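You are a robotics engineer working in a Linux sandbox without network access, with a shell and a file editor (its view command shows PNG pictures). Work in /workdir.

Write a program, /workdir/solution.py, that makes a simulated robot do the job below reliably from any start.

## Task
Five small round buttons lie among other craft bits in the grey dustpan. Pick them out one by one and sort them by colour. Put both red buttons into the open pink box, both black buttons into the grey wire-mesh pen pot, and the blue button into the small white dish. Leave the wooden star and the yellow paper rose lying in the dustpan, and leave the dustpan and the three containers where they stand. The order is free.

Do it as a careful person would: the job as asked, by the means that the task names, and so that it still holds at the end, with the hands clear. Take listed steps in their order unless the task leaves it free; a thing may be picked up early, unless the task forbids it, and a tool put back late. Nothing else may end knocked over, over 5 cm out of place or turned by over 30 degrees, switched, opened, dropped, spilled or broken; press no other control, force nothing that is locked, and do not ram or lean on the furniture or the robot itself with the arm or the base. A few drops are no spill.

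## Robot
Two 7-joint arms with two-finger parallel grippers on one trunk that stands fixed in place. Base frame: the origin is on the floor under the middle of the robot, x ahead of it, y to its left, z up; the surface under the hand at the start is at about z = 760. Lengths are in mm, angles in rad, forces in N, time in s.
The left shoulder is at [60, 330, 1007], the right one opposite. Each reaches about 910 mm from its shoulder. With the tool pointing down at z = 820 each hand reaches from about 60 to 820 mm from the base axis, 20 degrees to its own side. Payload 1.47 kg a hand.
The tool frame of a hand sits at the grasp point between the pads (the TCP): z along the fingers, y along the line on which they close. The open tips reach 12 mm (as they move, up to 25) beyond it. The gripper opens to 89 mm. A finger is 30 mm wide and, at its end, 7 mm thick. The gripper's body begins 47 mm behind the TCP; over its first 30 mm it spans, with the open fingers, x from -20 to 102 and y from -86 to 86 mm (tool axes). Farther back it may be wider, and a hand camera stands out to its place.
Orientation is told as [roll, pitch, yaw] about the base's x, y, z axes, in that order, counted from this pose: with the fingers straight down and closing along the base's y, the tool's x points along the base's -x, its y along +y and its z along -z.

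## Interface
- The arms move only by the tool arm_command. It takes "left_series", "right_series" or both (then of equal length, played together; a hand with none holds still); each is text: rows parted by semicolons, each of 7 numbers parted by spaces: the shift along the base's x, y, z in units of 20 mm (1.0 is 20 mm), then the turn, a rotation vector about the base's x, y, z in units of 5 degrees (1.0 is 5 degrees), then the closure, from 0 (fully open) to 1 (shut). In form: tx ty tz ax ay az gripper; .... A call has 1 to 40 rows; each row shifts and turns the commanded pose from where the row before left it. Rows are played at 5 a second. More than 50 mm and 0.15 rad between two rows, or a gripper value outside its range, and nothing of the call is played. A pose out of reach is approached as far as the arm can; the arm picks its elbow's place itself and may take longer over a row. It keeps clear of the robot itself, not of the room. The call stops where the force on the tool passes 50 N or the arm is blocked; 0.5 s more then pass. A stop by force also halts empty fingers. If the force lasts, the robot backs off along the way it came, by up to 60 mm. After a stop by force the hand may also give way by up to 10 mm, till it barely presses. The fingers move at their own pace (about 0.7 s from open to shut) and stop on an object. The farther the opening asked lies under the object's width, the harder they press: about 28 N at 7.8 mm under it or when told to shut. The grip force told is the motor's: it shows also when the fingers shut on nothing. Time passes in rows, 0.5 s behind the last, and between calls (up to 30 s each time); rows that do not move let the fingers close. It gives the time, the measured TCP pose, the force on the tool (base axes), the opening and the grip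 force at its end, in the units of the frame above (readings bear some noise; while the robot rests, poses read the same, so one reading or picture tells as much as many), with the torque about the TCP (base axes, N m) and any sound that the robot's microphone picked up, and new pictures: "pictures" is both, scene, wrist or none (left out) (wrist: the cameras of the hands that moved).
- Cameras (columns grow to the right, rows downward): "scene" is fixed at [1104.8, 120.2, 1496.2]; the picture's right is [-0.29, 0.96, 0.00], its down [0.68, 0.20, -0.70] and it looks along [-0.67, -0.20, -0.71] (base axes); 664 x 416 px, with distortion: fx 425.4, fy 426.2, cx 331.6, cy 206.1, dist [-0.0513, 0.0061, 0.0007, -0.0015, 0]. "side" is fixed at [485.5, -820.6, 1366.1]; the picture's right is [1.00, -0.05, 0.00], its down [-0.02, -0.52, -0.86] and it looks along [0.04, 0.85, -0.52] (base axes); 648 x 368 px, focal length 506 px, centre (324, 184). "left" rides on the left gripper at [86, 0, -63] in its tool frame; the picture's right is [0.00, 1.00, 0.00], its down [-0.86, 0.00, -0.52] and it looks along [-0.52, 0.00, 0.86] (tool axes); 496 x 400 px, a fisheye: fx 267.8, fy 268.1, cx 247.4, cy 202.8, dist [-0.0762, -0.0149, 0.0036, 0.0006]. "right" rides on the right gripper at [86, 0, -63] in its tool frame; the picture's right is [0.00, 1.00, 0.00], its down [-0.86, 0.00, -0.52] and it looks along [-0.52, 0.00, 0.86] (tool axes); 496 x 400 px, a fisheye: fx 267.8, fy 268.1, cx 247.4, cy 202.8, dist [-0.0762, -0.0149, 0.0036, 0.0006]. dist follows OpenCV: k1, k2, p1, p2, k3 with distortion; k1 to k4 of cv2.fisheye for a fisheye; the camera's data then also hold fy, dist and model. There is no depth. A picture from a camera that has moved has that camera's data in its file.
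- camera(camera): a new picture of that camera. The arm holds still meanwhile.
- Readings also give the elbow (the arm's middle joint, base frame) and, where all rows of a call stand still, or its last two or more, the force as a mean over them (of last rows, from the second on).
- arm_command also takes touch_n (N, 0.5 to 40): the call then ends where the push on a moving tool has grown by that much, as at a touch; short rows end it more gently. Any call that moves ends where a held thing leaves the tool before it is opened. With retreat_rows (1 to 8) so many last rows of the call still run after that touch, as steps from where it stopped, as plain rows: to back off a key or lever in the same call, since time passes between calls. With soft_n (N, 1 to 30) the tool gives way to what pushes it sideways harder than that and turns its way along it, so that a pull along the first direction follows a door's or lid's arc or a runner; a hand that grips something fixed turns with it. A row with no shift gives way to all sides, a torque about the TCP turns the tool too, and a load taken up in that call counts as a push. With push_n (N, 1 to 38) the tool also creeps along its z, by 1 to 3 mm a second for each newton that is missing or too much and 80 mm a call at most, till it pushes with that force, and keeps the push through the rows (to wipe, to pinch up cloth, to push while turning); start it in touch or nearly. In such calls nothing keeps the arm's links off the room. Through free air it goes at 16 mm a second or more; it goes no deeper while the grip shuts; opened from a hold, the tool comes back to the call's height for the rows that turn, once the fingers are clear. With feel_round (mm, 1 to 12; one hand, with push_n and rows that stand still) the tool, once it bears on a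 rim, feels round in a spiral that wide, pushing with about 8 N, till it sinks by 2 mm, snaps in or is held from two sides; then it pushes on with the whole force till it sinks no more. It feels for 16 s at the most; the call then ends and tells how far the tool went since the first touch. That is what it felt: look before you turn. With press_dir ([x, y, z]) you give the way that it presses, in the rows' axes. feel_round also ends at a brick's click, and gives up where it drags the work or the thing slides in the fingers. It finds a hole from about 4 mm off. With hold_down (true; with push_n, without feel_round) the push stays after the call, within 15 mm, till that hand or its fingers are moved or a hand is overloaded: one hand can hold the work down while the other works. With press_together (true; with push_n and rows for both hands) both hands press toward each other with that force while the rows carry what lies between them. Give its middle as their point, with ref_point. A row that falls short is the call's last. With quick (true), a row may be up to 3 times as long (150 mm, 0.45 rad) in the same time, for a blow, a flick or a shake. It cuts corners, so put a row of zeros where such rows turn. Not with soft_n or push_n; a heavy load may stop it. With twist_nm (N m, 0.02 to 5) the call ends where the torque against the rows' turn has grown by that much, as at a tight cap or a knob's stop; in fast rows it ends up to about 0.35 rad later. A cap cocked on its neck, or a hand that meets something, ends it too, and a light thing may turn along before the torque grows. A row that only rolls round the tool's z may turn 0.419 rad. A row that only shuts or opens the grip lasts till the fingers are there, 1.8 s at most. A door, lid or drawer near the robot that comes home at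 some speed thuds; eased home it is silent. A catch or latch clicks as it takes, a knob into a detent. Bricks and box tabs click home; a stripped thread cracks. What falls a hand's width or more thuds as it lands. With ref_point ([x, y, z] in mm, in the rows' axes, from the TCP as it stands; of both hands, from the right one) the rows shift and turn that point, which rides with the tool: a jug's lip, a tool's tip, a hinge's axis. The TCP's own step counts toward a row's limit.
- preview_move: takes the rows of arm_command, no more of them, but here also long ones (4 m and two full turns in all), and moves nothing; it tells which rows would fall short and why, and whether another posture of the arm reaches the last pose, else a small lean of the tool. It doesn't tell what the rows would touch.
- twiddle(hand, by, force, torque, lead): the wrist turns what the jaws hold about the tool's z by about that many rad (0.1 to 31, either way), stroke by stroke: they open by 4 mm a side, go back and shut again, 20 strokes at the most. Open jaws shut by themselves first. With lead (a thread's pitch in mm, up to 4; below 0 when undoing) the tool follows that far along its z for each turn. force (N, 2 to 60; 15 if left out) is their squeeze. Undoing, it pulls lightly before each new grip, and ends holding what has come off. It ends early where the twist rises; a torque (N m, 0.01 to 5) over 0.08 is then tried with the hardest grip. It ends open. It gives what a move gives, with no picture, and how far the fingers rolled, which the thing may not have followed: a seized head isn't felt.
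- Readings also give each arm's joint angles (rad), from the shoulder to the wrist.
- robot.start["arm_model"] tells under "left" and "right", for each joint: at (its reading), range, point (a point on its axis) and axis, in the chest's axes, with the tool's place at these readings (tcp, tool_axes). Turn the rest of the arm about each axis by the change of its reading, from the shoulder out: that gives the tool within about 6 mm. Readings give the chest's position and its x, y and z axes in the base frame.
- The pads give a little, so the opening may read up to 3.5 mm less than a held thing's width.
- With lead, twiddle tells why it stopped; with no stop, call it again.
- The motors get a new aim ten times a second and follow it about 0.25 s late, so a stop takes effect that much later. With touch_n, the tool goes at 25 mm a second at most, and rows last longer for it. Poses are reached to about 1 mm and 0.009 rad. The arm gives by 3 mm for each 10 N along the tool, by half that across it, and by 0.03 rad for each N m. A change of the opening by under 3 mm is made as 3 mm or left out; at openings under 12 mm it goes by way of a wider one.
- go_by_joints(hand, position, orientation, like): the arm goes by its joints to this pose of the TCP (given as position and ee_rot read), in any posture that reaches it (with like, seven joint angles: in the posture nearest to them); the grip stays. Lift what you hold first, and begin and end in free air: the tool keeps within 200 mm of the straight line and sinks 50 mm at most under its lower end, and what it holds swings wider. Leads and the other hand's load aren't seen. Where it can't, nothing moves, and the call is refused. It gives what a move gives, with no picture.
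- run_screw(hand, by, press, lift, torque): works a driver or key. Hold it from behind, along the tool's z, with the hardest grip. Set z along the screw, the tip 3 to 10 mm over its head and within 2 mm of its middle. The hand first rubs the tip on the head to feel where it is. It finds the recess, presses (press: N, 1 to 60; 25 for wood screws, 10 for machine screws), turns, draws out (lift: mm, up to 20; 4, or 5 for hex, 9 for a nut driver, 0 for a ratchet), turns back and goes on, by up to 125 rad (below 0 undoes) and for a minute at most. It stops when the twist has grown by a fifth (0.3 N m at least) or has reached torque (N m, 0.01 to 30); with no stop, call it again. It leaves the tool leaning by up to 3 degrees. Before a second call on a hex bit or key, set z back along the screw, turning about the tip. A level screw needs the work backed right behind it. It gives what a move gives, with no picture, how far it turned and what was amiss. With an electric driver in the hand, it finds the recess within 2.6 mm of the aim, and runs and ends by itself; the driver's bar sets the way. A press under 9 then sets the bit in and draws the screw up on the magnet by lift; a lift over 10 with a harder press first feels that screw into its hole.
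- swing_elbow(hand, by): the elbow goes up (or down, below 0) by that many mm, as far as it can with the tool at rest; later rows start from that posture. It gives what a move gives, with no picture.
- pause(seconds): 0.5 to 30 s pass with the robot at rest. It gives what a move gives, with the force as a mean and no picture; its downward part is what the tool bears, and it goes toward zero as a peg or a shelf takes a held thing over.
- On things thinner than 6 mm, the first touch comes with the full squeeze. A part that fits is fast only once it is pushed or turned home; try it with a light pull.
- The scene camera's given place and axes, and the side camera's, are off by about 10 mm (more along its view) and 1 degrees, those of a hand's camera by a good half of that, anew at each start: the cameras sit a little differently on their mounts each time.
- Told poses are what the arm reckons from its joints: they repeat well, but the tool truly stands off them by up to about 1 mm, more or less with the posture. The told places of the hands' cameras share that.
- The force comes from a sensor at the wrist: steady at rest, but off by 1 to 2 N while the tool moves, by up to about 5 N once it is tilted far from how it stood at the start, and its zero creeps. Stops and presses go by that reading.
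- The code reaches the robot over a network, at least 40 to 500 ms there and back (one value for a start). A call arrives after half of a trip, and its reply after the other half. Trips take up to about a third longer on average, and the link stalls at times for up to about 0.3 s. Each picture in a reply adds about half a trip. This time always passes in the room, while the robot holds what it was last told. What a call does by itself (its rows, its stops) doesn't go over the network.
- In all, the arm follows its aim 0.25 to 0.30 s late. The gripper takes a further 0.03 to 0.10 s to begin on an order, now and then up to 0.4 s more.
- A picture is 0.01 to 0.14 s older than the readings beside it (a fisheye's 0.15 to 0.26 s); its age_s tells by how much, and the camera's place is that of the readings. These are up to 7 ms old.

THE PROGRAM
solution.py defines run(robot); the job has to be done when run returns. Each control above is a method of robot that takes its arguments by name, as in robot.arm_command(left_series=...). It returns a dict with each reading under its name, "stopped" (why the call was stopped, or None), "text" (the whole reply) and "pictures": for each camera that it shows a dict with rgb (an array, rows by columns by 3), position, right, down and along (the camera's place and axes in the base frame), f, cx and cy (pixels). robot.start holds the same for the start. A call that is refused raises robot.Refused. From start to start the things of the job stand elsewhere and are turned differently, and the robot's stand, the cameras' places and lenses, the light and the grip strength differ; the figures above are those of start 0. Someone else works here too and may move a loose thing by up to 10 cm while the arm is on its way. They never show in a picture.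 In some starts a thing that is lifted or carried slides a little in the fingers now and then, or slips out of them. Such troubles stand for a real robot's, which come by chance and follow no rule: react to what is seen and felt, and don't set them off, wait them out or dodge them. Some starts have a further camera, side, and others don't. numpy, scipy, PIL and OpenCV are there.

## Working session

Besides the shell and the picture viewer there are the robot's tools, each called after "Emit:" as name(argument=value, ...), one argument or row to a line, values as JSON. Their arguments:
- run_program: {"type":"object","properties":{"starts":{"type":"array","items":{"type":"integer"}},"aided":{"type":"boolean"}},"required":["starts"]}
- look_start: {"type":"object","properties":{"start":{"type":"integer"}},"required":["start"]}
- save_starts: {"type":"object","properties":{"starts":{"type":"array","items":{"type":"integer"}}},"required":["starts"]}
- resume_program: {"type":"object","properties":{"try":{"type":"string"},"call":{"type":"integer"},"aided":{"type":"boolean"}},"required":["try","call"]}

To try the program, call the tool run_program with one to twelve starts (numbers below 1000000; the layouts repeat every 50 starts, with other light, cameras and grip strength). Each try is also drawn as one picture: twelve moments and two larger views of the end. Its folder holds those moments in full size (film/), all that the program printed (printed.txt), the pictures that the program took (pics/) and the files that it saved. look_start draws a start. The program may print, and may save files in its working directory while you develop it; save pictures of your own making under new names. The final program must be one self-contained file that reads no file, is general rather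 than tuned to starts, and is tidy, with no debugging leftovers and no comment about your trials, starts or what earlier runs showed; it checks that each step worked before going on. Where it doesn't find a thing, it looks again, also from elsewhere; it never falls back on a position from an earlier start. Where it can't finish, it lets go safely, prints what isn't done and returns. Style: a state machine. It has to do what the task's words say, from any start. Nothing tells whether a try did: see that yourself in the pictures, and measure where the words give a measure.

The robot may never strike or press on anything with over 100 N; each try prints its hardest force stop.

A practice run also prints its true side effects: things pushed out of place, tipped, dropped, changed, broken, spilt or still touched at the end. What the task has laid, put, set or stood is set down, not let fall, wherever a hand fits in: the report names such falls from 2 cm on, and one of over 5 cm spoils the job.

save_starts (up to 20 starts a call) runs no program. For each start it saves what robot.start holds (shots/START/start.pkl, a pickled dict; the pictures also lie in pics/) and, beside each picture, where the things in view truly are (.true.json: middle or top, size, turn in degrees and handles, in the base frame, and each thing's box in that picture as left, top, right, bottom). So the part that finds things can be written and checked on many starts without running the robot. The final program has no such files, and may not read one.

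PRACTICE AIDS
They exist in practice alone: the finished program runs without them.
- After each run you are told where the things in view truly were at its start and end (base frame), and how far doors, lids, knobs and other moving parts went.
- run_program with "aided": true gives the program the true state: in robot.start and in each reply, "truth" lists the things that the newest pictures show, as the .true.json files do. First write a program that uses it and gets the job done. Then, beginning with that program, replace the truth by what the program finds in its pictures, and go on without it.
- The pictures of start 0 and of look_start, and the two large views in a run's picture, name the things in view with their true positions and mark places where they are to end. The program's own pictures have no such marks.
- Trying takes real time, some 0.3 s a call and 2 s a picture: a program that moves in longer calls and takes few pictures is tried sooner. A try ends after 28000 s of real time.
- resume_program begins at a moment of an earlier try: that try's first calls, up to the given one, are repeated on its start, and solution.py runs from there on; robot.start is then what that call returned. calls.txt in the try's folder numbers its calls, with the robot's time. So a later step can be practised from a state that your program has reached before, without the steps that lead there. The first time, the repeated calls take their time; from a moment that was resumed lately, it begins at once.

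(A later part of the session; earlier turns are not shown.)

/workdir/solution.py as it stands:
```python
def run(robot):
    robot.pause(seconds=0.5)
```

```bash
cd /workdir && ls && wc -l src/* && cat build.sh && cat src/a_head.py src/b_vision.py
```

```text
build.sh
common.py
dbg.py
kin.py
ls_truth.py
pics
runs
shots
solution.py
src
start0
t_coarse.py
v.py
vis0.py
xlib.py
   92 src/a_head.py
  311 src/b_vision.py
  261 src/c_motion.py
  327 src/d_job.py
   52 src/z_dev.py
 1043 total
#!/bin/bash
# build.sh final | dev | aid
cd /workdir
cat src/a_head.py src/b_vision.py src/c_motion.py src/d_job.py > v.py
case $1 in
final) cp v.py solution.py;;
dev) (cat v.py; sed 's/@AID@/False/' src/z_dev.py) > solution.py;;
aid) (cat v.py; sed 's/@AID@/True/' src/z_dev.py) > solution.py;;
esac
python3 -c "import ast;ast.parse(open('solution.py').read())"
"""Sort the five buttons out of the dustpan: red to the box, black to the pot, blue to the dish.

The right hand does the job and its camera does all the looking.  Lengths are in mm and angles
in rad, in the base frame; places on the table are complex numbers x + iy.
"""
from collections import namedtuple
from copy import copy
from dataclasses import dataclass, replace

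import cv2
import numpy as np
from scipy.optimize import least_squares
from scipy.spatial.transform import Rotation

TABLE = 760.0
HOME = {"red": "box", "black": "pot", "blue": "dish"}
WANTED = {"red": 2, "black": 2, "blue": 1}

BUTTON_RADIUS, BUTTON_HEIGHT = 11.0, 4.0
BOX_HALF, BOX_HEIGHT = (95.0, 75.0), 40.0
POT_RADIUS, POT_HEIGHT = 40.0, 98.0
DISH_RADIUS, DISH_HEIGHT = 42.0, 30.0
PAN_HALF, PAN_HEIGHT, PAN_LIP = (108.0, 122.0), 47.0, 44.0      # the handle points along its x
BOTTLE_RADIUS, BOTTLE_HEIGHT = 20.0, 132.0
FLOOR = {"pan": 3.5, "box": 2.0, "pot": 4.0, "dish": 7.0, "table": 0.0}

FULL_OPENING = 89.0
TIP = 25.0                                   # the fingertips of a narrow grip, beyond the TCP
CAMERA = np.array([86.0, 0.0, -63.0])        # in the tool frame
CAMERA_AXES = np.array([[0, 1, 0], [-0.8562, 0, -0.5167], [-0.5167, 0, 0.8562]])
DOWN = np.diag([-1.0, 1.0, -1.0])            # the tool's axes at zero roll, pitch and yaw
UP = np.array([0.0, 0.0, 1.0])
SHOULDER = np.array([60.0, -330.0, 1007.0])
WRIST_BACK, WRIST_OFFSET = 272.0, 76.0       # the wrist's centre, from the fingertips
WRIST_RANGE = (150.0, 640.0)                 # its distance from the shoulder

TRAVEL = 125.0                               # fingertip height that clears the pot
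POT_DEPTH = 48.5                             # the finger links meet the pot's rim below this
GRIP, RELEASE = 12.0, 27.0                   # openings asked for to hold and to let go


# ---------------------------------------------------------------------------------- geometry

def unit(angle):
    return np.exp(1j * np.asarray(angle))


def wrap(angle):
    return float(np.angle(unit(angle)))


def point(place, height=0.0):
    """Base-frame points at the given places, so high above the table."""
    place = np.asarray(place, complex)
    return np.stack(np.broadcast_arrays(place.real, place.imag, TABLE + np.asarray(height)), -1)


def place_of(points):
    return points[..., 0] + 1j * points[..., 1]


def turn(vector):
    return Rotation.from_rotvec(vector).as_matrix()


def grid(reach, step):
    steps = np.arange(-round(reach / step), round(reach / step) + 1) * step
    return steps[:, None] + 1j * steps[None, :]


def circle(radius, count=48):
    return radius * unit(np.arange(count) * 2 * np.pi / count)


def line(start, end, step=10.0):
    return np.linspace(start, end, max(2, int(abs(end - start) / step) + 1)).astype(complex)


def rectangle(half, grow=0.0, step=14.0):
    a, b = half[0] + grow, half[1] + grow
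    corners = [complex(a, b), complex(-a, b), complex(-a, -b), complex(a, -b)]
    return np.concatenate([line(corners[i - 1], corners[i], step)[1:] for i in range(4)])


def block(xs, ys, zs):
    return np.array([(x, y, z) for x in xs for y in ys for z in zs], float)


def tip_reach(opening):
    """How far the fingertips stand beyond the TCP: they swing on links as they close."""
    return TIP - 55.0 + np.sqrt(55.0 ** 2 - (opening / 2 - 9.0) ** 2)


# ------------------------------------------------------------------------------------ vision

class Lens:
    """What is learnt about the hand's camera: the error of its mount and its colour cast."""

    def __init__(self):
        self.mount = np.zeros(6)
        self.cast = None


class View:
    """One picture of a hand's fisheye, with its colours as logarithms relative to the table."""

    def __init__(self, picture, lens, opening, holding=False):
        self.picture, self.lens = picture, lens
        self.position = np.asarray(picture["position"], float)
        self.axes = np.array([picture[k] for k in ("right", "down", "along")], float)
        self.clear = self._clear_pixels(opening, holding)
        colour = np.log(picture["rgb"].astype(np.float32) + 8.0)
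        seen = colour[self.clear > 0]
        light = seen.mean(1)
        low, high = np.percentile(light, [60, 90])
        if lens.cast is None:
            table = np.median(seen[(light >= low) & (light <= high)], 0)
            lens.cast = table - table.mean()
        self.colour = (colour - lens.cast - high).astype(np.float32)

    def _pixels(self, rays, mount=None):
        mount = self.lens.mount if mount is None else mount
        rays = (rays - mount[:3]) @ turn(mount[3:])
        p = self.picture
        off_axis = np.maximum(np.hypot(rays[..., 0], rays[..., 1]), 1e-9)
        angle = np.minimum(np.arctan2(off_axis, rays[..., 2]), 1.5)
        scale = angle * np.polyval([*p["dist"][::-1], 1.0], angle ** 2) / off_axis
        return np.stack([p["f"] * scale * rays[..., 0] + p["cx"],
                         p["fy"] * scale * rays[..., 1] + p["cy"]], -1)

    def project(self, points, mount=None):
        return self._pixels((points - self.position) @ self.axes.T, mount)

    def _clear_pixels(self, opening, holding):
        """The pixels that are inside the image circle and not hidden by the hand."""
        p = self.picture
        clear = np.zeros(p["rgb"].shape[:2], np.uint8)
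        cv2.circle(clear, (round(p["cx"]), round(p["cy"])), round(0.97 * p["f"]), 1, -1)
        half, tip = opening / 2, tip_reach(opening)
        parts = [block((-25, 25), (-55, 0, 55), (-47, -62))]
        for side in (-1, 1):
            inner = 0 if holding else side * half
            parts.append(np.vstack([block((-16, 16), (inner, side * (half + 8)), (tip, tip - 8)),
                                    block((-12, 12), (inner, side * (half + 17)), (tip - 11,))]))
            parts.append(block((-16, 16), side * (half + np.array([0, 17])), (tip - 11, tip - 45)))
            parts.append(np.vstack([block((-14, 14), side * (half + np.array([0, 22])), (tip - 42,)),
                                    block((-14, 14), (side * 10, side * (half + 58)), (-48,))]))
        for part in parts:
            corners = self._pixels((part - CAMERA) @ CAMERA_AXES.T).round().astype(np.int32)
            cv2.fillConvexPoly(clear, cv2.convexHull(corners), 0)
        margin = 7 if self.lens.mount.any() else 21
        return cv2.erode(clear, np.ones((margin, margin), np.uint8))

    def without(self, points):
        """The same view with the outline of these points blanked out."""
        other = copy(self)
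        other.clear = self.clear.copy()
        outline = cv2.convexHull(self.project(points).round().astype(np.int32))
        cv2.fillConvexPoly(other.clear, outline, 0)
        return other

    def sees(self, points):
        columns, rows = self.project(points).round().astype(int).T
        inside = (rows >= 0) & (rows < self.clear.shape[0]) & (columns >= 0) \
            & (columns < self.clear.shape[1])
        return inside & (self.clear[rows * inside, columns * inside] > 0)


class Plan:
    """A view redrawn as a map of a level plane, and cues between -1 and 1 that are read off it."""

    def __init__(self, view, centre, reach, step, height):
        places = centre + grid(reach, step)
        self.origin, self.step = places[0, 0], step
        pixels = view.project(point(places, height)).astype(np.float32)
        self.colour = cv2.remap(view.colour, pixels, None, cv2.INTER_LINEAR,
                                borderMode=cv2.BORDER_REPLICATE)
        self.seen = cv2.remap(view.clear, pixels, None, cv2.INTER_NEAREST).astype(np.float32)
        self.blur = max(0.8, np.linalg.norm(point(centre, height) - view.position)
                        / view.picture["f"] / step * 0.7)
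        self.cues = {"seen": self.seen}

    def _edges(self):
        """Edges as complex numbers: twice the angle of their normal, and their strength."""
        smooth = cv2.GaussianBlur(self.colour, (0, 0), self.blur)
        slope = (cv2.Sobel(smooth, -1, 0, 1) + 1j * cv2.Sobel(smooth, -1, 1, 0)) * self.blur / 8
        return (slope ** 2).sum(2) / ((np.abs(slope) ** 2).sum(2) + 0.03 ** 2)

    def _cue(self, name):
        if name == "edge":
            return self._edges()
        red, green, blue = cv2.split(cv2.GaussianBlur(self.colour, (0, 0), self.blur))
        light = (red + green + blue) / 3
        tint = np.maximum(np.maximum(red, green), blue) - np.minimum(np.minimum(red, green), blue)
        cue = {"pink": lambda: np.minimum((red - green - 0.10) / 0.05, (red - blue - 0.10) / 0.05),
               "grey": lambda: np.minimum((-light - 0.45) / 0.2, (blue - red + 0.16) / 0.06),
               "white": lambda: np.minimum((light + 0.95) / 0.3, (0.17 - tint) / 0.06),
               "green": lambda: np.minimum((green - np.maximum(red, blue) - 0.06) / 0.04,
                                           (-light - 0.3) / 0.15),
               "yellow": lambda: np.minimum(green - blue - 0.25, red - green + 0.05) / 0.05,
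               "light": lambda: (light + 1.2) / 1.2}[name]()
        return np.clip(cue, -1, 1)

    def cue(self, name):
        if name not in self.cues:
            self.cues[name] = self._cue(name) * self.seen
        return self.cues[name]

    def read(self, name, places):
        return self.cue(name)[self.index(places)]

    def index(self, places):
        cells = (places - self.origin) / self.step
        last = len(self.seen) - 1
        return (np.clip(np.rint(cells.real), 0, last).astype(int),
                np.clip(np.rint(cells.imag), 0, last).astype(int))


Probe = namedtuple("Probe", "cue height places weight")
Shape = namedtuple("Shape", "probes symmetry step accept")


@dataclass
class Thing:
    place: complex
    yaw: float = 0.0
    score: float = 0.0
    colour: str = None

    def local(self, places):
        return (places - self.place) * unit(-self.yaw)

    def world(self, places):
        return self.place + places * unit(self.yaw)


def ring(radius, height, weight, count=48):
    return Probe("edge", height, circle(radius, count), weight)


def pan_probes():
    a, b = PAN_HALF

    def across(x, trim=6.0):
        return line(x - 1j * (b - trim), x + 1j * (b - trim), 16)

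    def sides(x0, x1, y):
        return np.r_[line(x0 + 1j * y, x1 + 1j * y), line(x0 - 1j * y, x1 - 1j * y)]

    lip = -a + PAN_LIP
    probes = [Probe("grey", 3, np.r_[circle(45, 8), circle(90, 16)], 0.15)]
    for gap in (3.0, 10.0):
        probes += [
            Probe("light", 3, across(-a - gap), 0.10),
            Probe("light", 3, np.r_[across(-a + gap), across(lip - gap)], -0.20),
            Probe("light", 3, across(lip + gap), 0.10),
            Probe("grey", 3, sides(-a + 4, lip, b - gap), 0.08),
            Probe("grey", 3, sides(-a + 4, lip - 20, b + gap), -0.08),
            Probe("grey", PAN_HEIGHT, np.r_[across(a - 4 - gap), sides(50, a - 6, b - gap)], 0.08),
            Probe("grey", PAN_HEIGHT, np.r_[across(a + gap), sides(50, a - 6, b + gap)], -0.08)]
    return probes


def box_probes():
    probes = [Probe("pink", 0, circle(45, 12), 0.12)]
    for height in (0, BOX_HEIGHT):
        for gap in (2.5, 10.0):
            probes += [Probe("pink", height, rectangle(BOX_HALF, -gap), 0.11),
                       Probe("pink", height, rectangle(BOX_HALF, gap), -0.11)]
    return probes


SHAPES = {
    "pan": Shape(pan_probes(), 1, 10.0, 0.5),
    "box": Shape(box_probes(), 2, 10.0, 0.5),
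    "pot": Shape([ring(POT_RADIUS, POT_HEIGHT - 3, 0.25), ring(POT_RADIUS - 4, POT_HEIGHT - 3, 0.15),
                  ring(POT_RADIUS - 1, 3, 0.25),
                  Probe("grey", 3, np.r_[circle(33, 16), circle(18, 8)], 0.2),
                  Probe("grey", 3, circle(50, 24), -0.15)], 0, 2.0, 0.45),
    "dish": Shape([ring(DISH_RADIUS, DISH_HEIGHT, 0.45), ring(DISH_RADIUS - 3.5, DISH_HEIGHT, 0.25),
                   Probe("white", DISH_HEIGHT, np.r_[circle(40, 16), circle(30, 12)], 0.3)],
                  0, 2.0, 0.55),
}


def _probe(probe, plans, places, yaw):
    offsets = probe.places * unit(yaw)
    plan = plans[probe.height]
    cells = plan.index(places[:, None] + offsets)
    values = plan.cue(probe.cue)[cells]
    if probe.cue == "edge":
        values = (values * np.conj(offsets / np.abs(offsets)) ** 2).real
    return values.mean(1), plan.seen[cells].mean(1)


def _rate(shape, plans, places, yaw):
    """How well the shape fits at each of the places; a part of it may be out of view."""
    weights = np.array([probe.weight for probe in shape.probes])
    values, seen = np.stack([_probe(probe, plans, places, yaw) for probe in shape.probes], -1)
    return values @ weights / np.maximum(seen @ np.abs(weights) / np.abs(weights).sum(), 0.7)


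def match(view, shape, centre, reach):
    """The best fit of a shape within reach of centre, searched from coarse to fine."""
    size = max(np.abs(probe.places).max() for probe in shape.probes) + 4
    heights = {probe.height for probe in shape.probes}
    step, yaw_step = shape.step, np.radians(7.5)
    yaws = np.arange(0, 2 * np.pi / shape.symmetry, yaw_step) if shape.symmetry else [0.0]
    for fineness in ((2.0, 1.0, 1.0) if shape.symmetry else (1.5, 0.5)):
        plans = {h: Plan(view, centre, reach + size, fineness, h) for h in heights}
        places = (centre + grid(reach, step)).ravel()
        places = places[_probe(shape.probes[0], plans, places, 0.0)[0] > 0.15]
        if not len(places):
            return Thing(centre)
        scores = np.array([_rate(shape, plans, places, yaw) for yaw in yaws])
        i, j = np.unravel_index(scores.argmax(), scores.shape)
        best = Thing(complex(places[j]), float(yaws[i]), float(scores[i, j]))
        centre, reach, step, yaw_step = best.place, 1.5 * step, step / 4, yaw_step / 3
        yaws = best.yaw + yaw_step * np.arange(-3, 4) if shape.symmetry else yaws
    return best


def find_bottle(views, centre, reach):
    """The green glue bottle, the one tall thing about: an upright column that is green in all views."""
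    places = centre + grid(reach, 4.0)
    rated, seen = [], []
    for view in views:
        plans = [Plan(view, centre, reach, 4.0, height) for height in (25, 40, 55, 70, 85)]
        seen.append(np.all([plan.seen for plan in plans], 0))
        rated.append(np.mean([plan.cue("green") for plan in plans], 0) * seen[-1])
    scores = cv2.GaussianBlur(np.sum(rated, 0) / np.maximum(np.sum(seen, 0), 1.5), (0, 0), 1.5)
    return Thing(complex(places.flat[scores.argmax()]), score=float(scores.max()))


def colour_of(plan, place):
    """A button's colour; "glare" where a reflection hides it, and None for any other bit."""
    face = plan.colour[plan.index(place + np.r_[circle(4, 12), circle(7, 20), circle(9, 28)])]
    around = np.median(plan.colour[plan.index(place + circle(15, 32))].mean(1))
    red, green, blue = face.T
    if np.median(red - green) > 0.4 and np.median(green - blue) < 0.3:
        return "red"
    if np.median(blue - red) > 0.35:
        return "blue"
    if np.median(green - blue) > 0.2:
        return None
    light = np.median(face.mean(1))
    return "black" if light < around - 0.2 and np.median(np.ptp(face, axis=1)) < 0.25 else "glare"


def find_buttons(view, centre, reach, floor=FLOOR["pan"], accept=0.5):
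    """The round edges of a button's size around centre, each with its colour, best first."""
    step = 0.5 if reach < 60 else 1.0
    plan = Plan(view, centre, reach + 18, step, floor + 0.6 * BUTTON_HEIGHT)
    offsets = grid(BUTTON_RADIUS + 3, step) + 1e-9
    band = np.exp(-0.5 * ((np.abs(offsets) - BUTTON_RADIUS) / 0.6) ** 2)
    pattern = band / band.sum() * (offsets / np.abs(offsets)) ** 2
    edges = plan.cue("edge")
    scores = sum(cv2.filter2D(np.float32(part(edges)), -1, np.float32(part(pattern)))
                 for part in (np.real, np.imag))
    window = np.ones((int(14 / step) | 1,) * 2, np.uint8)
    buttons = []
    for i, j in zip(*np.nonzero((scores > accept) & (scores == cv2.dilate(scores, window)))):
        if abs(plan.origin + step * complex(i, j) - centre) > reach:
            continue
        shift = [(line[2] - line[0]) / (4 * line[1] - 2 * line[0] - 2 * line[2] + 1e-9)
                 for line in (scores[i - 1:i + 2, j], scores[i, j - 1:j + 2])]
        place = complex(plan.origin + step * complex(i + shift[0], j + shift[1]))
        buttons.append(Thing(place, score=float(scores[i, j]), colour=colour_of(plan, place)))
    return sorted((b for b in buttons if b.colour), key=lambda b: -b.score)


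def calibrate(lens, views, centre):
    """Fit the error of the camera's mount so that all views agree on where the buttons lie.

    Returns whether they do agree in the end.
    """
    height = FLOOR["pan"] + 0.6 * BUTTON_HEIGHT
    spread = np.array([6.0, 6.0, 6.0, 0.012, 0.012, 0.012])
    for link in (24.0, 6.0):
        tracks = []
        for view in views:
            for button in find_buttons(view, centre, 150):
                sight = (view, view.project(point(button.place, height)), button.place)
                near = [t for t in tracks if abs(np.mean([s[2] for s in t]) - button.place) < link]
                if near:
                    near[0].append(sight)
                else:
                    tracks.append([sight])
        tracks = [track for track in tracks if len(track) >= 3]
        if sum(len(track) for track in tracks) < 10:
            return False

        def misfit(values):
            places = values[6::2] + 1j * values[7::2]
            errors = [view.project(point(place, height), values[:6] * spread) - pixel
                      for track, place in zip(tracks, places) for view, pixel, _ in track]
            return np.r_[np.ravel(errors) / 0.5, values[:6]]

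        guess = np.array([track[0][2] for track in tracks])
        fit = least_squares(misfit, np.r_[lens.mount / spread, guess.view(float)], loss="soft_l1")
        lens.mount = fit.x[:6] * spread
    return np.percentile(np.abs(fit.fun[:-6]), 80) * 0.5 < 1.2
```

```bash
cd /workdir && cat src/c_motion.py src/d_job.py
```

```text
# ------------------------------------------------------------------------ poses and clearance

@dataclass
class Pose:
    """Where the fingertips are, which way the hand's camera side faces, and how the tool leans."""
    tip: np.ndarray
    heading: float
    lean: complex = 0j

    @property
    def axes(self):
        return (turn([self.lean.imag, -self.lean.real, 0]) @ turn([0, 0, self.heading - np.pi])
                @ DOWN)

    @property
    def tcp(self):
        return self.tip - TIP * self.axes[:, 2]

    @property
    def place(self):
        return complex(place_of(self.tip))

    @property
    def height(self):
        return self.tip[2] - TABLE

    @property
    def wrist(self):
        along = self.axes[:, 2]
        flange = self.tip - WRIST_BACK * along
        inward = SHOULDER - flange
        inward = inward - (inward @ along) * along
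        return flange + WRIST_OFFSET * inward / np.linalg.norm(inward)

    @property
    def in_reach(self):
        return WRIST_RANGE[0] < np.linalg.norm(self.wrist - SHOULDER) < WRIST_RANGE[1]

    def moved(self, shift):
        return replace(self, tip=self.tip + shift)

    def backed(self, height):
        """This pose drawn back along the fingers till their tips are so high."""
        along = self.axes[:, 2]
        return self.moved(along * (height - self.height) / along[2])

    def towards(self, other, share):
        return Pose(self.tip + share * (other.tip - self.tip),
                    self.heading + share * (other.heading - self.heading),
                    self.lean + share * (other.lean - self.lean))


def bearing(place):
    """The direction from the shoulder to a place; the last joint is centred at this heading."""
    return float(np.angle(place - place_of(SHOULDER)))


def leans(place):
    """Leans of the tool away from or towards the shoulder, from none to the most."""
    outward = abs(place - place_of(SHOULDER)) > 400
    return np.radians(np.arange(0, 58, 2)) * unit(bearing(place)) * (1 if outward else -0.5)


def looking_at(place, height, swing=0.0, stand_off=0.0):
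    """The least leaning pose from which the camera sees a place; stand_off brings it overhead."""
    heading = bearing(place) + swing
    for lean in leans(place):
        pose = Pose(point(place - stand_off * unit(heading)), heading, lean).backed(height)
        if pose.in_reach:
            break
    return pose


def hand_blocks(opening):
    """The hand as blocks (lowest corner, highest corner) in tool axes, from the fingertips."""
    half = opening / 2
    blocks = [((-30, -54, -120), (30, 54, -72)), ((-45, -54, -300), (45, 54, -120)),
              ((-64, -20, -150), (-30, 20, -105)), ((30, -20, -135), (114, 20, -92))]
    for width, thickness, low, high in ((16, 7.5, 0, 45), (10, 16, 11, 45), (10, 27, 45, 52),
                                        (10, 42, 52, 60), (10, 56, 60, 75)):
        blocks += [((-width, half, -high), (width, half + thickness, -low)),
                   ((-width, -half - thickness, -high), (width, -half, -low))]
    return np.array(blocks, float)


def clearance(pose, opening, cloud):
    """The gap between the obstacle points and the hand or the forearm; below 0 they overlap."""
    if not len(cloud):
        return np.inf
    blocks = hand_blocks(opening)
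    local = ((cloud - pose.tip) @ pose.axes)[:, None]
    outside = np.maximum(blocks[:, 0] - local, local - blocks[:, 1])
    gaps = np.linalg.norm(np.maximum(outside, 0), axis=2) + np.minimum(outside.max(2), 0)
    inward = SHOULDER - pose.wrist
    forearm = pose.wrist + np.outer([0, 60, 120], inward / np.linalg.norm(inward))
    return min(gaps.min(), np.linalg.norm(cloud[:, None] - forearm, axis=2).min() - 48)


def body(name, thing):
    """Points on the parts of a thing that the hand could run into."""
    def stack(*layers):
        return np.vstack([point(thing.world(places), height) for places, height in layers])

    if name == "pan":
        a, b = PAN_HALF
        side = line(-a, a, 4)
        slope = np.interp(side.real, [-a, 48], [4, PAN_HEIGHT])
        back = line(a - 1j * b, a + 1j * b, 4)
        return stack(*[(side + 1j * y, slope * share) for y in (-b + 1, b - 1) for share in (0.4, 1)],
                     (back, 20), (back, PAN_HEIGHT), (back - 14, PAN_HEIGHT),
                     (line(a, a + 128) + 10j, 62), (line(a, a + 128) - 10j, 62))
    if name == "box":
        return stack(*[(rectangle(BOX_HALF, -1, 4), height) for height in (10, 25, BOX_HEIGHT)])
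    if name == "pot":
        return stack(*[(circle(POT_RADIUS, 40), height) for height in (8, 30, 55, 78, POT_HEIGHT)])
    if name == "dish":
        return stack((circle(DISH_RADIUS - 1), DISH_HEIGHT), (circle(34), 18))
    if name == "bottle":
        return stack(*[(circle(BOTTLE_RADIUS + 3, 16), height) for height in (10, 35, 60, 90)],
                     (circle(15, 12), 110), (circle(10, 8), BOTTLE_HEIGHT))
    return stack((circle(BUTTON_RADIUS if name == "button" else 15, 16), 6))


def holds(name, thing, place):
    """Whether a place lies inside the pan or the container."""
    local = thing.local(place)
    if name in ("pan", "box"):
        half = PAN_HALF if name == "pan" else BOX_HALF
        return abs(local.real) < half[0] and abs(local.imag) < half[1]
    return abs(local) < (POT_RADIUS if name == "pot" else DISH_RADIUS) - 4


def path_clearance(pose, opening, cloud):
    """The least clearance on the way down along the fingers to a pose."""
    cloud = cloud[(np.abs(place_of(cloud) - pose.place) < 130) | (abs(pose.lean) > 0.1)]
    return min(clearance(pose.backed(pose.height + rise), opening, cloud) for rise in (0, 12, 40))


def corner_rise(lean):
    """How much higher than their lower corner the middle of leaning fingertips is."""
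    return 14.0 * np.sin(abs(lean))


def plan_grasp(place, floor, cloud, attempt):
    """The pose and opening that straddle a button with the most room, and that room.

    Each further attempt prefers another turn of the hand.
    """
    liked = (0.0, 1.2, -1.2, 0.6)[attempt % 4]
    options = []
    for lean in leans(place):
        flat = abs(lean) < 0.07
        for swing in np.radians(np.arange(-135, 136, 15) if flat else [0]):
            heading = bearing(place) + swing
            for offset in ((0, -7, 7, -10, 10) if flat else (min(11, 60 * abs(lean)),)):
                tip = point(place + offset * unit(heading), floor + corner_rise(lean))
                pose = Pose(tip, heading, lean)
                for opening in (36.0, 29.0) if pose.in_reach else ():
                    room = path_clearance(pose, opening, cloud)
                    cost = abs(swing - liked) + 0.3 * abs(offset) + 0.4 * (36 - opening)
                    options.append((min(room, 9.0) - cost * 0.8, pose, opening, room))
        if options:
            return max(options, key=lambda option: option[0])[1:]
    return None, None, -np.inf


def plan_release(name, thing, cloud, inside):
    """The pose that sets a button down in a container, clear of its walls and of what is in it."""
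    spots = [0j]
    if name == "box":
        spots = [complex(x, y) for x in np.linspace(-50, 50, 5) for y in (-30, 0, 30)]
    floor = POT_HEIGHT - POT_DEPTH if name == "pot" else FLOOR[name]
    options = []
    for spot in spots:
        place = thing.world(spot)
        crowding = sum(max(0.0, 45 - abs(place - other)) for other in inside)
        usable = [lean for lean in leans(place)
                  if Pose(point(place, floor + corner_rise(lean)), 0.0, lean).in_reach]
        for lean in usable[:1] + usable[5:16:5] * (name == "dish"):
            for swing in np.radians(np.arange(-120, 121, 30) if abs(lean) < 0.2 else [-25, 0, 25]):
                pose = Pose(point(place, floor + corner_rise(lean)), bearing(place) + swing, lean)
                room = path_clearance(pose, RELEASE, cloud)
                cost = 1.5 * abs(swing) + 12 * abs(lean) + 0.04 * abs(spot) + 0.5 * crowding
                options.append((min(room, 20.0) - cost, pose))
    return max(options, key=lambda option: option[0])[1] if options else None


# -------------------------------------------------------------------------------------- hand

class Hand:
    """The right hand: moves through poses, grips and looks."""

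    def __init__(self, robot):
        self.robot, self.reading = robot, robot.start
        self.lens = Lens()
        self.opening = FULL_OPENING

    @property
    def pose(self):
        axes = Rotation.from_euler("xyz", self.reading["right_ee_rot"]).as_matrix() @ DOWN
        tip = np.asarray(self.reading["right_position"], float) + TIP * axes[:, 2]
        slant = complex(*axes[:2, 2])
        lean = complex(unit(np.angle(slant)) * np.arctan2(abs(slant), -axes[2, 2]))
        upright = turn([-lean.imag, lean.real, 0]) @ axes
        about = bearing(place_of(tip)) - self.reading["right_joint angles"][6]
        return Pose(tip, about + wrap(np.angle(complex(*upright[:2, 0])) - about), lean)

    @property
    def holding(self):
        return self.opening == GRIP and 17.0 < self.reading["right_width"] < 24.5

    def _row(self, shift=(0, 0, 0), rotation=(0, 0, 0)):
        values = [*np.divide(shift, 20), *np.degrees(rotation) / 5, 1 - self.opening / FULL_OPENING]
        return " ".join(f"{value:.5f}" for value in values)

    def _play(self, rows, look=False, **options):
        for first in range(0, len(rows), 40):
            pictures = "wrist" if look and first + 40 >= len(rows) else "none"
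            self.reading = self.robot.arm_command(right_series=";".join(rows[first:first + 40]),
                                                  pictures=pictures, **options)
            if self.reading["stopped"]:
                return False
        return True

    def move(self, *poses, step=35.0, look=False, **options):
        """Go through the poses in straight lines.  Returns False if the call was cut short."""
        rows, start = [], self.pose
        for goal in poses:
            swing = abs(goal.heading - start.heading) + abs(goal.lean - start.lean)
            count = int(max(np.linalg.norm(goal.tcp - start.tcp) / step, swing / 0.13)) + 1
            stages = [start.towards(goal, share) for share in np.linspace(0, 1, count + 1)]
            rows += [self._row(b.tcp - a.tcp, Rotation.from_matrix(b.axes @ a.axes.T).as_rotvec())
                     for a, b in zip(stages, stages[1:])]
            start = goal
        return self._play(rows + [self._row()] * (2 if look else 0), look, **options)

    def feel(self, *poses, step=3.0):
        """Go on slowly till something is touched.  Returns whether it was."""
        return not self.move(*poses, step=step, touch_n=3.0)

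    def grip(self, opening, rise=0.0):
        self.opening, before = opening, self._row(UP * rise)
        self._play([before] * (rise != 0) + [self._row()] * 2)

    def view(self):
        """What the camera shows where the hand now stands."""
        pictures = self.reading.get("pictures") or {}
        if "right" not in pictures:
            self._play([self._row()] * 2, look=True)
            pictures = self.reading.get("pictures") or {}
        if "right" not in pictures:
            pictures = self.robot.camera(camera="right")["pictures"]
        return View(pictures["right"], self.lens, self.reading["right_width"], self.holding)

    def park_left(self):
        shift = np.array([300.0, 470.0, 1130.0]) - self.reading["left_position"]
        count = int(np.linalg.norm(shift) / 40) + 1
        row = " ".join(f"{value:.5f}" for value in shift / count / 20) + " 0 0 0 0"
        self.reading = self.robot.arm_command(left_series=";".join([row] * count))


# --------------------------------------------------------------------------------------- job

SURVEY = (340 - 170j, 470 + 110j, 600 - 200j, 800 - 40j)
WORK_AREA = (560 - 50j, 440.0)


class Sorter:
    """The state machine.  Each state is a method that returns the next state, or None at the end."""

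    def __init__(self, robot):
        self.hand = Hand(robot)
        self.things = {}                                  # pan, containers and bottle, by name
        self.inside = {name: [] for name in HOME.values()}
        self.sorted = {colour: 0 for colour in HOME}
        self.survey_views = []
        self.rounds = {"survey": 0, "calibrate": 0, "search": 0}
        self.calibrated = False
        self.button = None                                # the one being fetched
        self.bits = np.empty((0, 3))                      # points on the small things around it
        self.lost_at = None
        self.misses = []                                  # places where a grasp failed
        self.problems = []

    # ---- helpers

    def obstacles(self):
        return np.vstack([body(name, thing) for name, thing in self.things.items()])

    def surface(self, place):
        for name in ("pot", "dish", "box", "pan"):
            if name in self.things and holds(name, self.things[name], place):
                return name
        return "table"

    def travel(self, goal, via=(), look=True):
        """Go to a pose by way of the travel height."""
        here = self.hand.pose
        poses = [here.backed(TRAVEL)] if here.height < TRAVEL - 3 else []
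        poses += [looking_at(place, TRAVEL, 0.0) for place in via]
        poses += [goal if goal.height >= TRAVEL else goal.backed(TRAVEL)]
        return self.hand.move(*poses, look=look)

    def look(self, place, height, swing=0.0, stand_off=0.0):
        self.travel(looking_at(place, height, swing, stand_off))
        return self.hand.view()

    def locate(self, view, name, centre, reach):
        if name == "dish" and "pot" in self.things:
            pot = self.things["pot"].world(circle(POT_RADIUS + 4, 24))
            view = view.without(np.vstack([point(pot), point(pot, POT_HEIGHT)]))
        return match(view, SHAPES[name], centre, reach)

    def track(self, view, name):
        """Find a thing again near where it last was.  Returns whether it was seen."""
        found = self.locate(view, name, self.things[name].place, 125)
        if found.score > SHAPES[name].accept:
            self.things[name] = found
        return found.score > SHAPES[name].accept

    def track_all(self, view, place):
        for name in SHAPES:
            if name in self.things and abs(self.things[name].place - place) < 300:
                self.track(view, name)

    def strays(self, view, place, reach):
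        """The buttons in view that are not in their container and have not been given up."""
        return [b for b in find_buttons(view, place, reach)
                if self.surface(b.place) not in ("pot", HOME.get(b.colour))
                and sum(abs(b.place - miss) < 15 for miss in self.misses) < 4]

    def note_bits(self, view):
        """Remember the other buttons and the yellow bits around the chosen button."""
        centre = self.button.place
        plan = Plan(view, centre, 60, 2.0, 8)
        places = (centre + grid(60, 2.0))[plan.cue("yellow") > 0]
        others = [body("button", b) for b in find_buttons(view, centre, 60)
                  if abs(b.place - centre) > 12]
        self.bits = np.vstack([point(places[np.abs(places - centre) > 13], 8), *others])

    def detour(self, start, end, colour):
        """A way point, if one is needed, so that no button is carried over a wrong pot or dish."""
        shun = [self.things[name].place for name in ("pot", "dish") if name != HOME[colour]]

        def cost(via):
            route = [start, *via, end]
            track = np.concatenate([line(a, b) for a, b in zip(route, route[1:])])
            return np.abs(np.diff(route)).sum() + sum(
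                30 * max(0.0, 80 - np.abs(track - place).min()) for place in shun)

        beside = [[place + offset] for place in shun for offset in circle(110, 12)]
        edge = min(start.real, end.real) - 10
        return min([[]] + [via for via in beside if via[0].real > edge], key=cost)

    def dropped(self):
        self.lost_at = self.hand.pose.place
        print(f"the {self.button.colour} button left the fingers")
        self.hand.grip(36.0)
        return self.choose

    def count(self, colour):
        """Look into a container, from other sides too if a button seems to be missing."""
        name = HOME[colour]
        expected, best = (min(self.sorted[colour], 1) if name == "pot" else self.sorted[colour]), []
        for swing in (0.0, 0.9, -0.9):
            view = self.look(self.things[name].place, TRAVEL + 10, swing, 70 * (name == "pot"))
            self.track(view, name)
            thing = self.things[name]
            seen = [b.place for b in find_buttons(view, thing.place, 120, FLOOR[name])
                    if b.colour == colour and holds(name, thing, b.place)]
            best = max(best, seen, key=len)
            if len(best) >= expected:
                break
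        self.inside[name] = best
        return len(best) >= expected

    # ---- states

    def start(self):
        self.hand.park_left()
        self.hand.grip(36.0)
        return self.survey

    def survey(self):
        """Photograph the table from above; later rounds do it from other sides."""
        self.rounds["survey"] += 1
        if self.rounds["survey"] > 4:
            self.problems.append("the dustpan or a container could not be found")
            return self.finish
        swing, height = ((0.0, 300), (-0.9, 240), (0.9, 240))[(self.rounds["survey"] - 1) % 3]
        self.survey_views = [self.look(place, height, swing) for place in SURVEY]
        return self.identify

    def identify(self):
        for name in SHAPES if self.calibrated else ("pan",):
            found = max((self.locate(view, name, *WORK_AREA) for view in self.survey_views),
                        key=lambda thing: thing.score)
            if found.score < SHAPES[name].accept:
                return self.survey
            self.things[name] = found
        if not self.calibrated:
            return self.calibrate
        bottle = find_bottle(self.survey_views, self.things["dish"].place, 260)
        if bottle.score > 0.0:
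            self.things["bottle"] = bottle
        return self.carry if self.hand.holding else self.choose

    def calibrate(self):
        """See the buttons from several sides, to learn how the camera sits on the hand."""
        self.rounds["calibrate"] += 1
        twist = 0.4 * (self.rounds["calibrate"] - 1)
        views = []
        for spot, height, swing in ((0, 190, 0.0), (30j, 130, 1.4), (-20 - 30j, 130, -0.2),
                                    (20, 135, -1.6)):
            views.append(self.look(self.things["pan"].world(spot), height, swing - twist))
            if len(views) == 1 and not self.track(views[0], "pan"):
                return self.survey
        agreed = calibrate(self.hand.lens, views, self.things["pan"].place)
        self.calibrated = agreed or self.rounds["calibrate"] >= 3
        return self.identify if self.calibrated else self.calibrate

    def choose(self):
        """Look for a button to fetch: where one was lost, or else in the dustpan."""
        for swing in (0.0, -1.0, 1.0):
            place = self.things["pan"].place if self.lost_at is None else self.lost_at
            view = self.look(place, 165, swing)
            self.track_all(view, place)
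            if self.lost_at is None:
                place = self.things["pan"].place
            strays = self.strays(view, place, 170)
            clear = [b for b in strays if b.colour in HOME]
            if clear:
                self.button = min(clear, key=lambda b: (
                    sum(abs(b.place - miss) < 15 for miss in self.misses), abs(b.place - place)))
                self.lost_at = None
                self.note_bits(view)
                return self.reach
            if self.sorted == WANTED and not strays:
                break
        if self.lost_at is not None:
            self.lost_at = None
            return self.choose
        return self.audit

    def reach(self):
        """Bring the open fingers over the button, and aim them from close by."""
        floor = FLOOR[self.surface(self.button.place)]
        tried = sum(abs(self.button.place - miss) < 15 for miss in self.misses)
        pose, opening, room = plan_grasp(self.button.place, floor,
                                         np.vstack([self.obstacles(), self.bits]), tried)
        if room < -2:
            return self.missed
        self.hand.opening = opening
        if not self.travel(pose, look=False) or self.hand.feel(pose.backed(52), step=6):
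            return self.missed
        view = self.hand.view()
        near = [b for b in find_buttons(view, self.button.place, 20, floor, accept=0.4)
                if b.colour in (self.button.colour, "glare")]
        if not near or abs(near[0].place - self.button.place) > 8:
            return self.missed
        self.grasp_pose = pose.moved(point(near[0].place) - point(self.button.place))
        return self.grasp

    def grasp(self):
        """Touch down beside the button, pinch it by its edge and lift it."""
        pose = self.grasp_pose
        touched = self.hand.feel(pose.backed(pose.height + 14), step=5) \
            or self.hand.feel(pose.moved(-6 * UP), step=2)
        if not touched or self.hand.pose.height > pose.height + 7:
            return self.missed
        self.hand.grip(GRIP)
        if not self.hand.holding:
            self.hand.grip(30.0)
            return self.missed
        self.hand.move(self.hand.pose.moved(10 * UP), step=5)
        return self.carry

    def missed(self):
        self.misses.append(self.button.place)
        if self.surface(self.button.place) != "pan":
            self.lost_at = self.button.place
        return self.choose

    def carry(self):
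        """Take the button to above its container and find that again."""
        name = HOME[self.button.colour]
        for height, swing in ((TRAVEL + 35 * (name == "pot"), 0.0), (210, 0.5), (210, -0.7)):
            place = self.things[name].place
            if self.hand.holding:
                self.travel(looking_at(place, height, swing),
                            self.detour(self.hand.pose.place, place, self.button.colour))
            if not self.hand.holding:
                return self.dropped
            view = self.hand.view()
            if self.track(view, name):
                self.track_all(view, place)
                return self.lower
        return self.survey

    def lower(self):
        """Aim from just above the rim, then go down till the button touches or the hand can't."""
        name = HOME[self.button.colour]
        rim = {"box": BOX_HEIGHT, "pot": POT_HEIGHT, "dish": DISH_HEIGHT}[name]
        before = self.things[name].place
        pose = plan_release(name, self.things[name], self.obstacles(), self.inside[name])
        if pose is None:
            self.problems.append(f"the {name} is out of reach")
            return self.finish
        blocked = not self.travel(pose, look=False) or self.hand.feel(pose.backed(rim + 25), step=6)
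        if not self.hand.holding:
            return self.dropped
        if blocked or not self.track(self.hand.view(), name):
            return self.carry
        if abs(self.things[name].place - before) > 10:
            return self.carry
        if name != "box":
            pose = pose.moved(point(self.things[name].place) - point(before))
        self.hand.feel(pose.backed(rim + 12), pose.backed(pose.height + 10), step=5) \
            or self.hand.feel(pose.moved(-4 * UP * (name != "pot")), step=2)
        if not self.hand.holding and self.hand.pose.height > rim:
            return self.dropped
        if self.hand.holding and self.hand.pose.height > pose.height + (3.5 if name == "pot" else 14):
            return self.carry
        return self.release

    def release(self):
        colour = self.button.colour
        self.hand.view()
        self.hand.grip(RELEASE, rise=0.0 if HOME[colour] == "pot" else 1.0)
        self.sorted[colour] += 1
        if not self.count(colour):
            self.sorted[colour] -= 1
            self.lost_at = self.things[HOME[colour]].place
        return self.choose

    def audit(self):
        """The dustpan is empty: check that every container holds what it should."""
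        for colour in HOME:
            before, self.sorted[colour] = self.sorted[colour], WANTED[colour]
            if not self.count(colour) or HOME[colour] == "pot":
                seen = len(self.inside[HOME[colour]])
                self.sorted[colour] = max(seen, before if seen and HOME[colour] == "pot" else 0)
        return self.finish if self.sorted == WANTED else self.search

    def search(self):
        """Comb the table for a button that is still missing."""
        self.rounds["search"] += 1
        if self.rounds["search"] > 3:
            return self.finish
        places = [complex(x, y) for x in (330, 540, 750) for y in (-380, -150, 80, 280)]
        while places:
            place = min(places, key=lambda p: abs(p - self.hand.pose.place))
            places.remove(place)
            view = self.look(place, 210, (0.0, -0.8, 0.8)[self.rounds["search"] - 1])
            for button in self.strays(view, place, 220):
                if self.sorted.get(button.colour, 0) < WANTED.get(button.colour, 0):
                    self.lost_at = button.place
                    return self.choose
        return self.search

    def finish(self):
        """Put down whatever is still held, take the hand clear and say what is left undone."""
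        if self.hand.holding:
            pose = looking_at(self.things["pan"].world(-20), TRAVEL).backed(0)
            self.travel(pose, look=False)
            self.hand.feel(pose.backed(25), step=5) or self.hand.feel(pose, step=2)
            self.hand.grip(RELEASE, rise=1.0)
        self.travel(looking_at(450 - 200j, 280), look=False)
        for colour, name in HOME.items():
            if self.sorted[colour] < WANTED[colour]:
                self.problems.append(f"only {self.sorted[colour]} of {WANTED[colour]} {colour} "
                                     f"seen in the {name}")
        print("not done: " + "; ".join(self.problems) if self.problems else "all buttons sorted")
        return None

    def run(self):
        state = self.start
        for _ in range(150):
            state = state()
            if state is None:
                return
        self.problems.append("gave up after too many attempts")
        self.finish()


def run(robot):
    Sorter(robot).run()
```

```bash
cd /workdir && cat src/z_dev.py dbg.py common.py; ls runs 2>/dev/null; nproc
```

```text
# ---- development wrapper
import pickle, sys, time, traceback
AID = @AID@
NAMES={'pan':'dustpan','box':'gift box','pot':'pen pot','dish':'bead dish','bottle':'glue bottle'}
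class Spy:
    def __init__(s,robot):
        s.r=robot; s.start=robot.start; s.Refused=robot.Refused; s.log=[]; s.state='-'; s.T={}; s.B=[]; s.f=open('trace.txt','w'); s.note('start',robot.start,{}); s.n=0
    def say(s,*a): print(*a,file=s.f); s.f.flush()
    def note(s,fn,r,kw):
        for t in r.get('truth') or []:
            for k,n in NAMES.items():
                if t['name']==n:
                    p=complex(*t['centre'][:2]); y=np.radians(t['yaw'])
                    if k=='pan': y+=np.pi; p-=63*unit(y)
                    if k in s.T and abs(s.T[k].place-p)>2: s.say('   TRUTH moved',k,np.round(s.T[k].place),np.round(p))
                    s.T[k]=Thing(complex(p),float(y),1.0)
        if r.get('truth'): s.B=[t['centre']+[t['tilt']] for t in r['truth'] if t['name']=='button']
        pics=r.get('pictures') or {}
        s.log.append(dict(fn=fn,state=s.state,r={k:v for k,v in r.items() if k not in('pictures','text','arm_model')},pic=pics.get('right'),T={k:(t.place,t.yaw) for k,t in s.T.items()},B=list(s.B)))
        if 'right_position' in r:
            s.say('  %3d'%(len(s.log)-1),r['clock'],r['right_position'],'w',r['right_width'],'Fz',r['right_force'][2],'P' if pics else '',(r['stopped'] or '')[:100], r.get('sound') or '')
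    def __getattr__(s,fn):
        def call(**kw):
            r=getattr(s.r,fn)(**kw); s.note(fn,r,kw); return r
        return call
class Dev(Sorter):
    def locate(self,view,name,centre,reach):
        t=Sorter.locate(self,view,name,centre,reach); spy=self.hand.robot; T=spy.T.get(name)
        spy.say('      locate',name,np.round(t.place,1),round(np.degrees(t.yaw)),'score %.2f'%t.score,'' if T is None else 'err %.1f'%abs(t.place-T.place), 'WRONG' if T is not None and t.score>SHAPES[name].accept and abs(t.place-T.place)>(8 if self.calibrated else 25) else '')
        if AID and T is not None and (t.score<SHAPES[name].accept or abs(t.place-T.place)>8): return replace(T)
        return t
    def run(self):
        spy=self.hand.robot
        for n in 'start survey identify calibrate choose reach grasp missed carry lower release audit search finish dropped nudge'.split():
            if not hasattr(self,n): continue
            def wrapd(n=n,f=getattr(self,n)):
                spy.state=n; spy.say(n.upper(),self.button and (self.button.colour,np.round(self.button.place,1)),spy.B if n in('grasp','dropped','finish','missed') else '')
                r=f()
                if n=='calibrate': spy.say('      mount',self.hand.lens.mount[:3].round(1),np.degrees(self.hand.lens.mount[3:]).round(2),self.calibrated)
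                if n=='identify': spy.say('      things',{k:(np.round(t.place),round(t.score,2)) for k,t in self.things.items()},spy.T.get('bottle'))
                if n=='reach' and r==self.grasp: spy.say('      grasp at',self.grasp_pose)
                return r
            setattr(self,n,wrapd)
        Sorter.run(self)
def run(robot):
    spy=Spy(robot); job=Dev(spy); t0=time.process_time()
    try: job.run()
    except Exception: traceback.print_exc(file=spy.f); print(traceback.format_exc()[-600:])
    print('cpu %.0f'%(time.process_time()-t0),'misses',len(job.misses))
    pickle.dump(dict(log=spy.log,mount=job.hand.lens.mount,cast=job.hand.lens.cast),open('log.pkl','wb'))
from common import *
import v
def draw(V,things,scale=1,gam=.7):
    im=(255*(V.picture['rgb']/255.)**gam).astype(np.uint8)
    im[V.clear==0]=im[V.clear==0]//2+np.array([0,0,60],np.uint8)
    if scale!=1: im=cv2.resize(im,None,fx=scale,fy=scale,interpolation=cv2.INTER_CUBIC)
    for k,t in things:
        if t is None: continue
        C={'pan':[(v.rectangle(v.PAN_HALF,0,5),3),(v.line(108-122j,108+122j,5),47)],'box':[(v.rectangle(v.BOX_HALF,0,5),40)],'pot':[(v.circle(40),98),(v.circle(39),2)],'dish':[(v.circle(42),30)],'button':[(v.circle(13,16),6)],'bottle':[(v.circle(20,16),0),(v.circle(8,8),130)]}[k]
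        for c,h in C:
            for p in V.project(v.point(t.world(c),h)): cv2.circle(im,tuple(((p+.5)*scale).astype(int).tolist()),0 if scale==1 else 1,(0,255,0) if k!='dish' else (255,0,255),-1)
        p=V.project(v.point(t.place))*scale
        cv2.putText(im,'%s %.2f'%(t.colour or k,t.score),(int(p[0])+8,int(p[1])),0,.4,(255,255,0) if k!='dish' else(255,0,0),1)
    return im
def load(d):
    D=pickle.load(open(d+'/log.pkl','rb')); lens=v.Lens(); lens.mount=D['mount']; lens.cast=D['cast']
    out=[]
    for i,e in enumerate(D['log']):
        if e['pic'] is not None and i>0:
            w=e['r']['right_width']; V=v.View(e['pic'],lens,w,17<w<24.5 and e['r']['right_gripper_force']>5)
            V.i=i; V.e=e; V.run=d.split('/')[-1]; out.append(V)
    return out
import json,sys,glob,pickle,numpy as np,cv2
def truth(s):
    T={}
    for f in sorted(glob.glob(f'/workdir/shots/{s}/pics/*.true.json')):
        for t in json.load(open(f))['things']:
            T[(t['name'],tuple(t['centre']))]=t
    return list(T.values())
def start(s): return pickle.load(open(f'/workdir/shots/{s}/start.pkl','rb'))
def sheet(ims,cols,name):
    h=max(i.shape[0] for i in ims); w=max(i.shape[1] for i in ims)
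    rows=(len(ims)+cols-1)//cols
    S=np.zeros((rows*h,cols*w,3),np.uint8)
    for k,i in enumerate(ims):
        if i.ndim==2: i=np.dstack([i]*3)
        S[k//cols*h:k//cols*h+i.shape[0],k%cols*w:k%cols*w+i.shape[1]]=i
    cv2.imwrite(name,S[...,::-1])
004_start0
005_start28
005_start4
006_start1
007_start1
2
```

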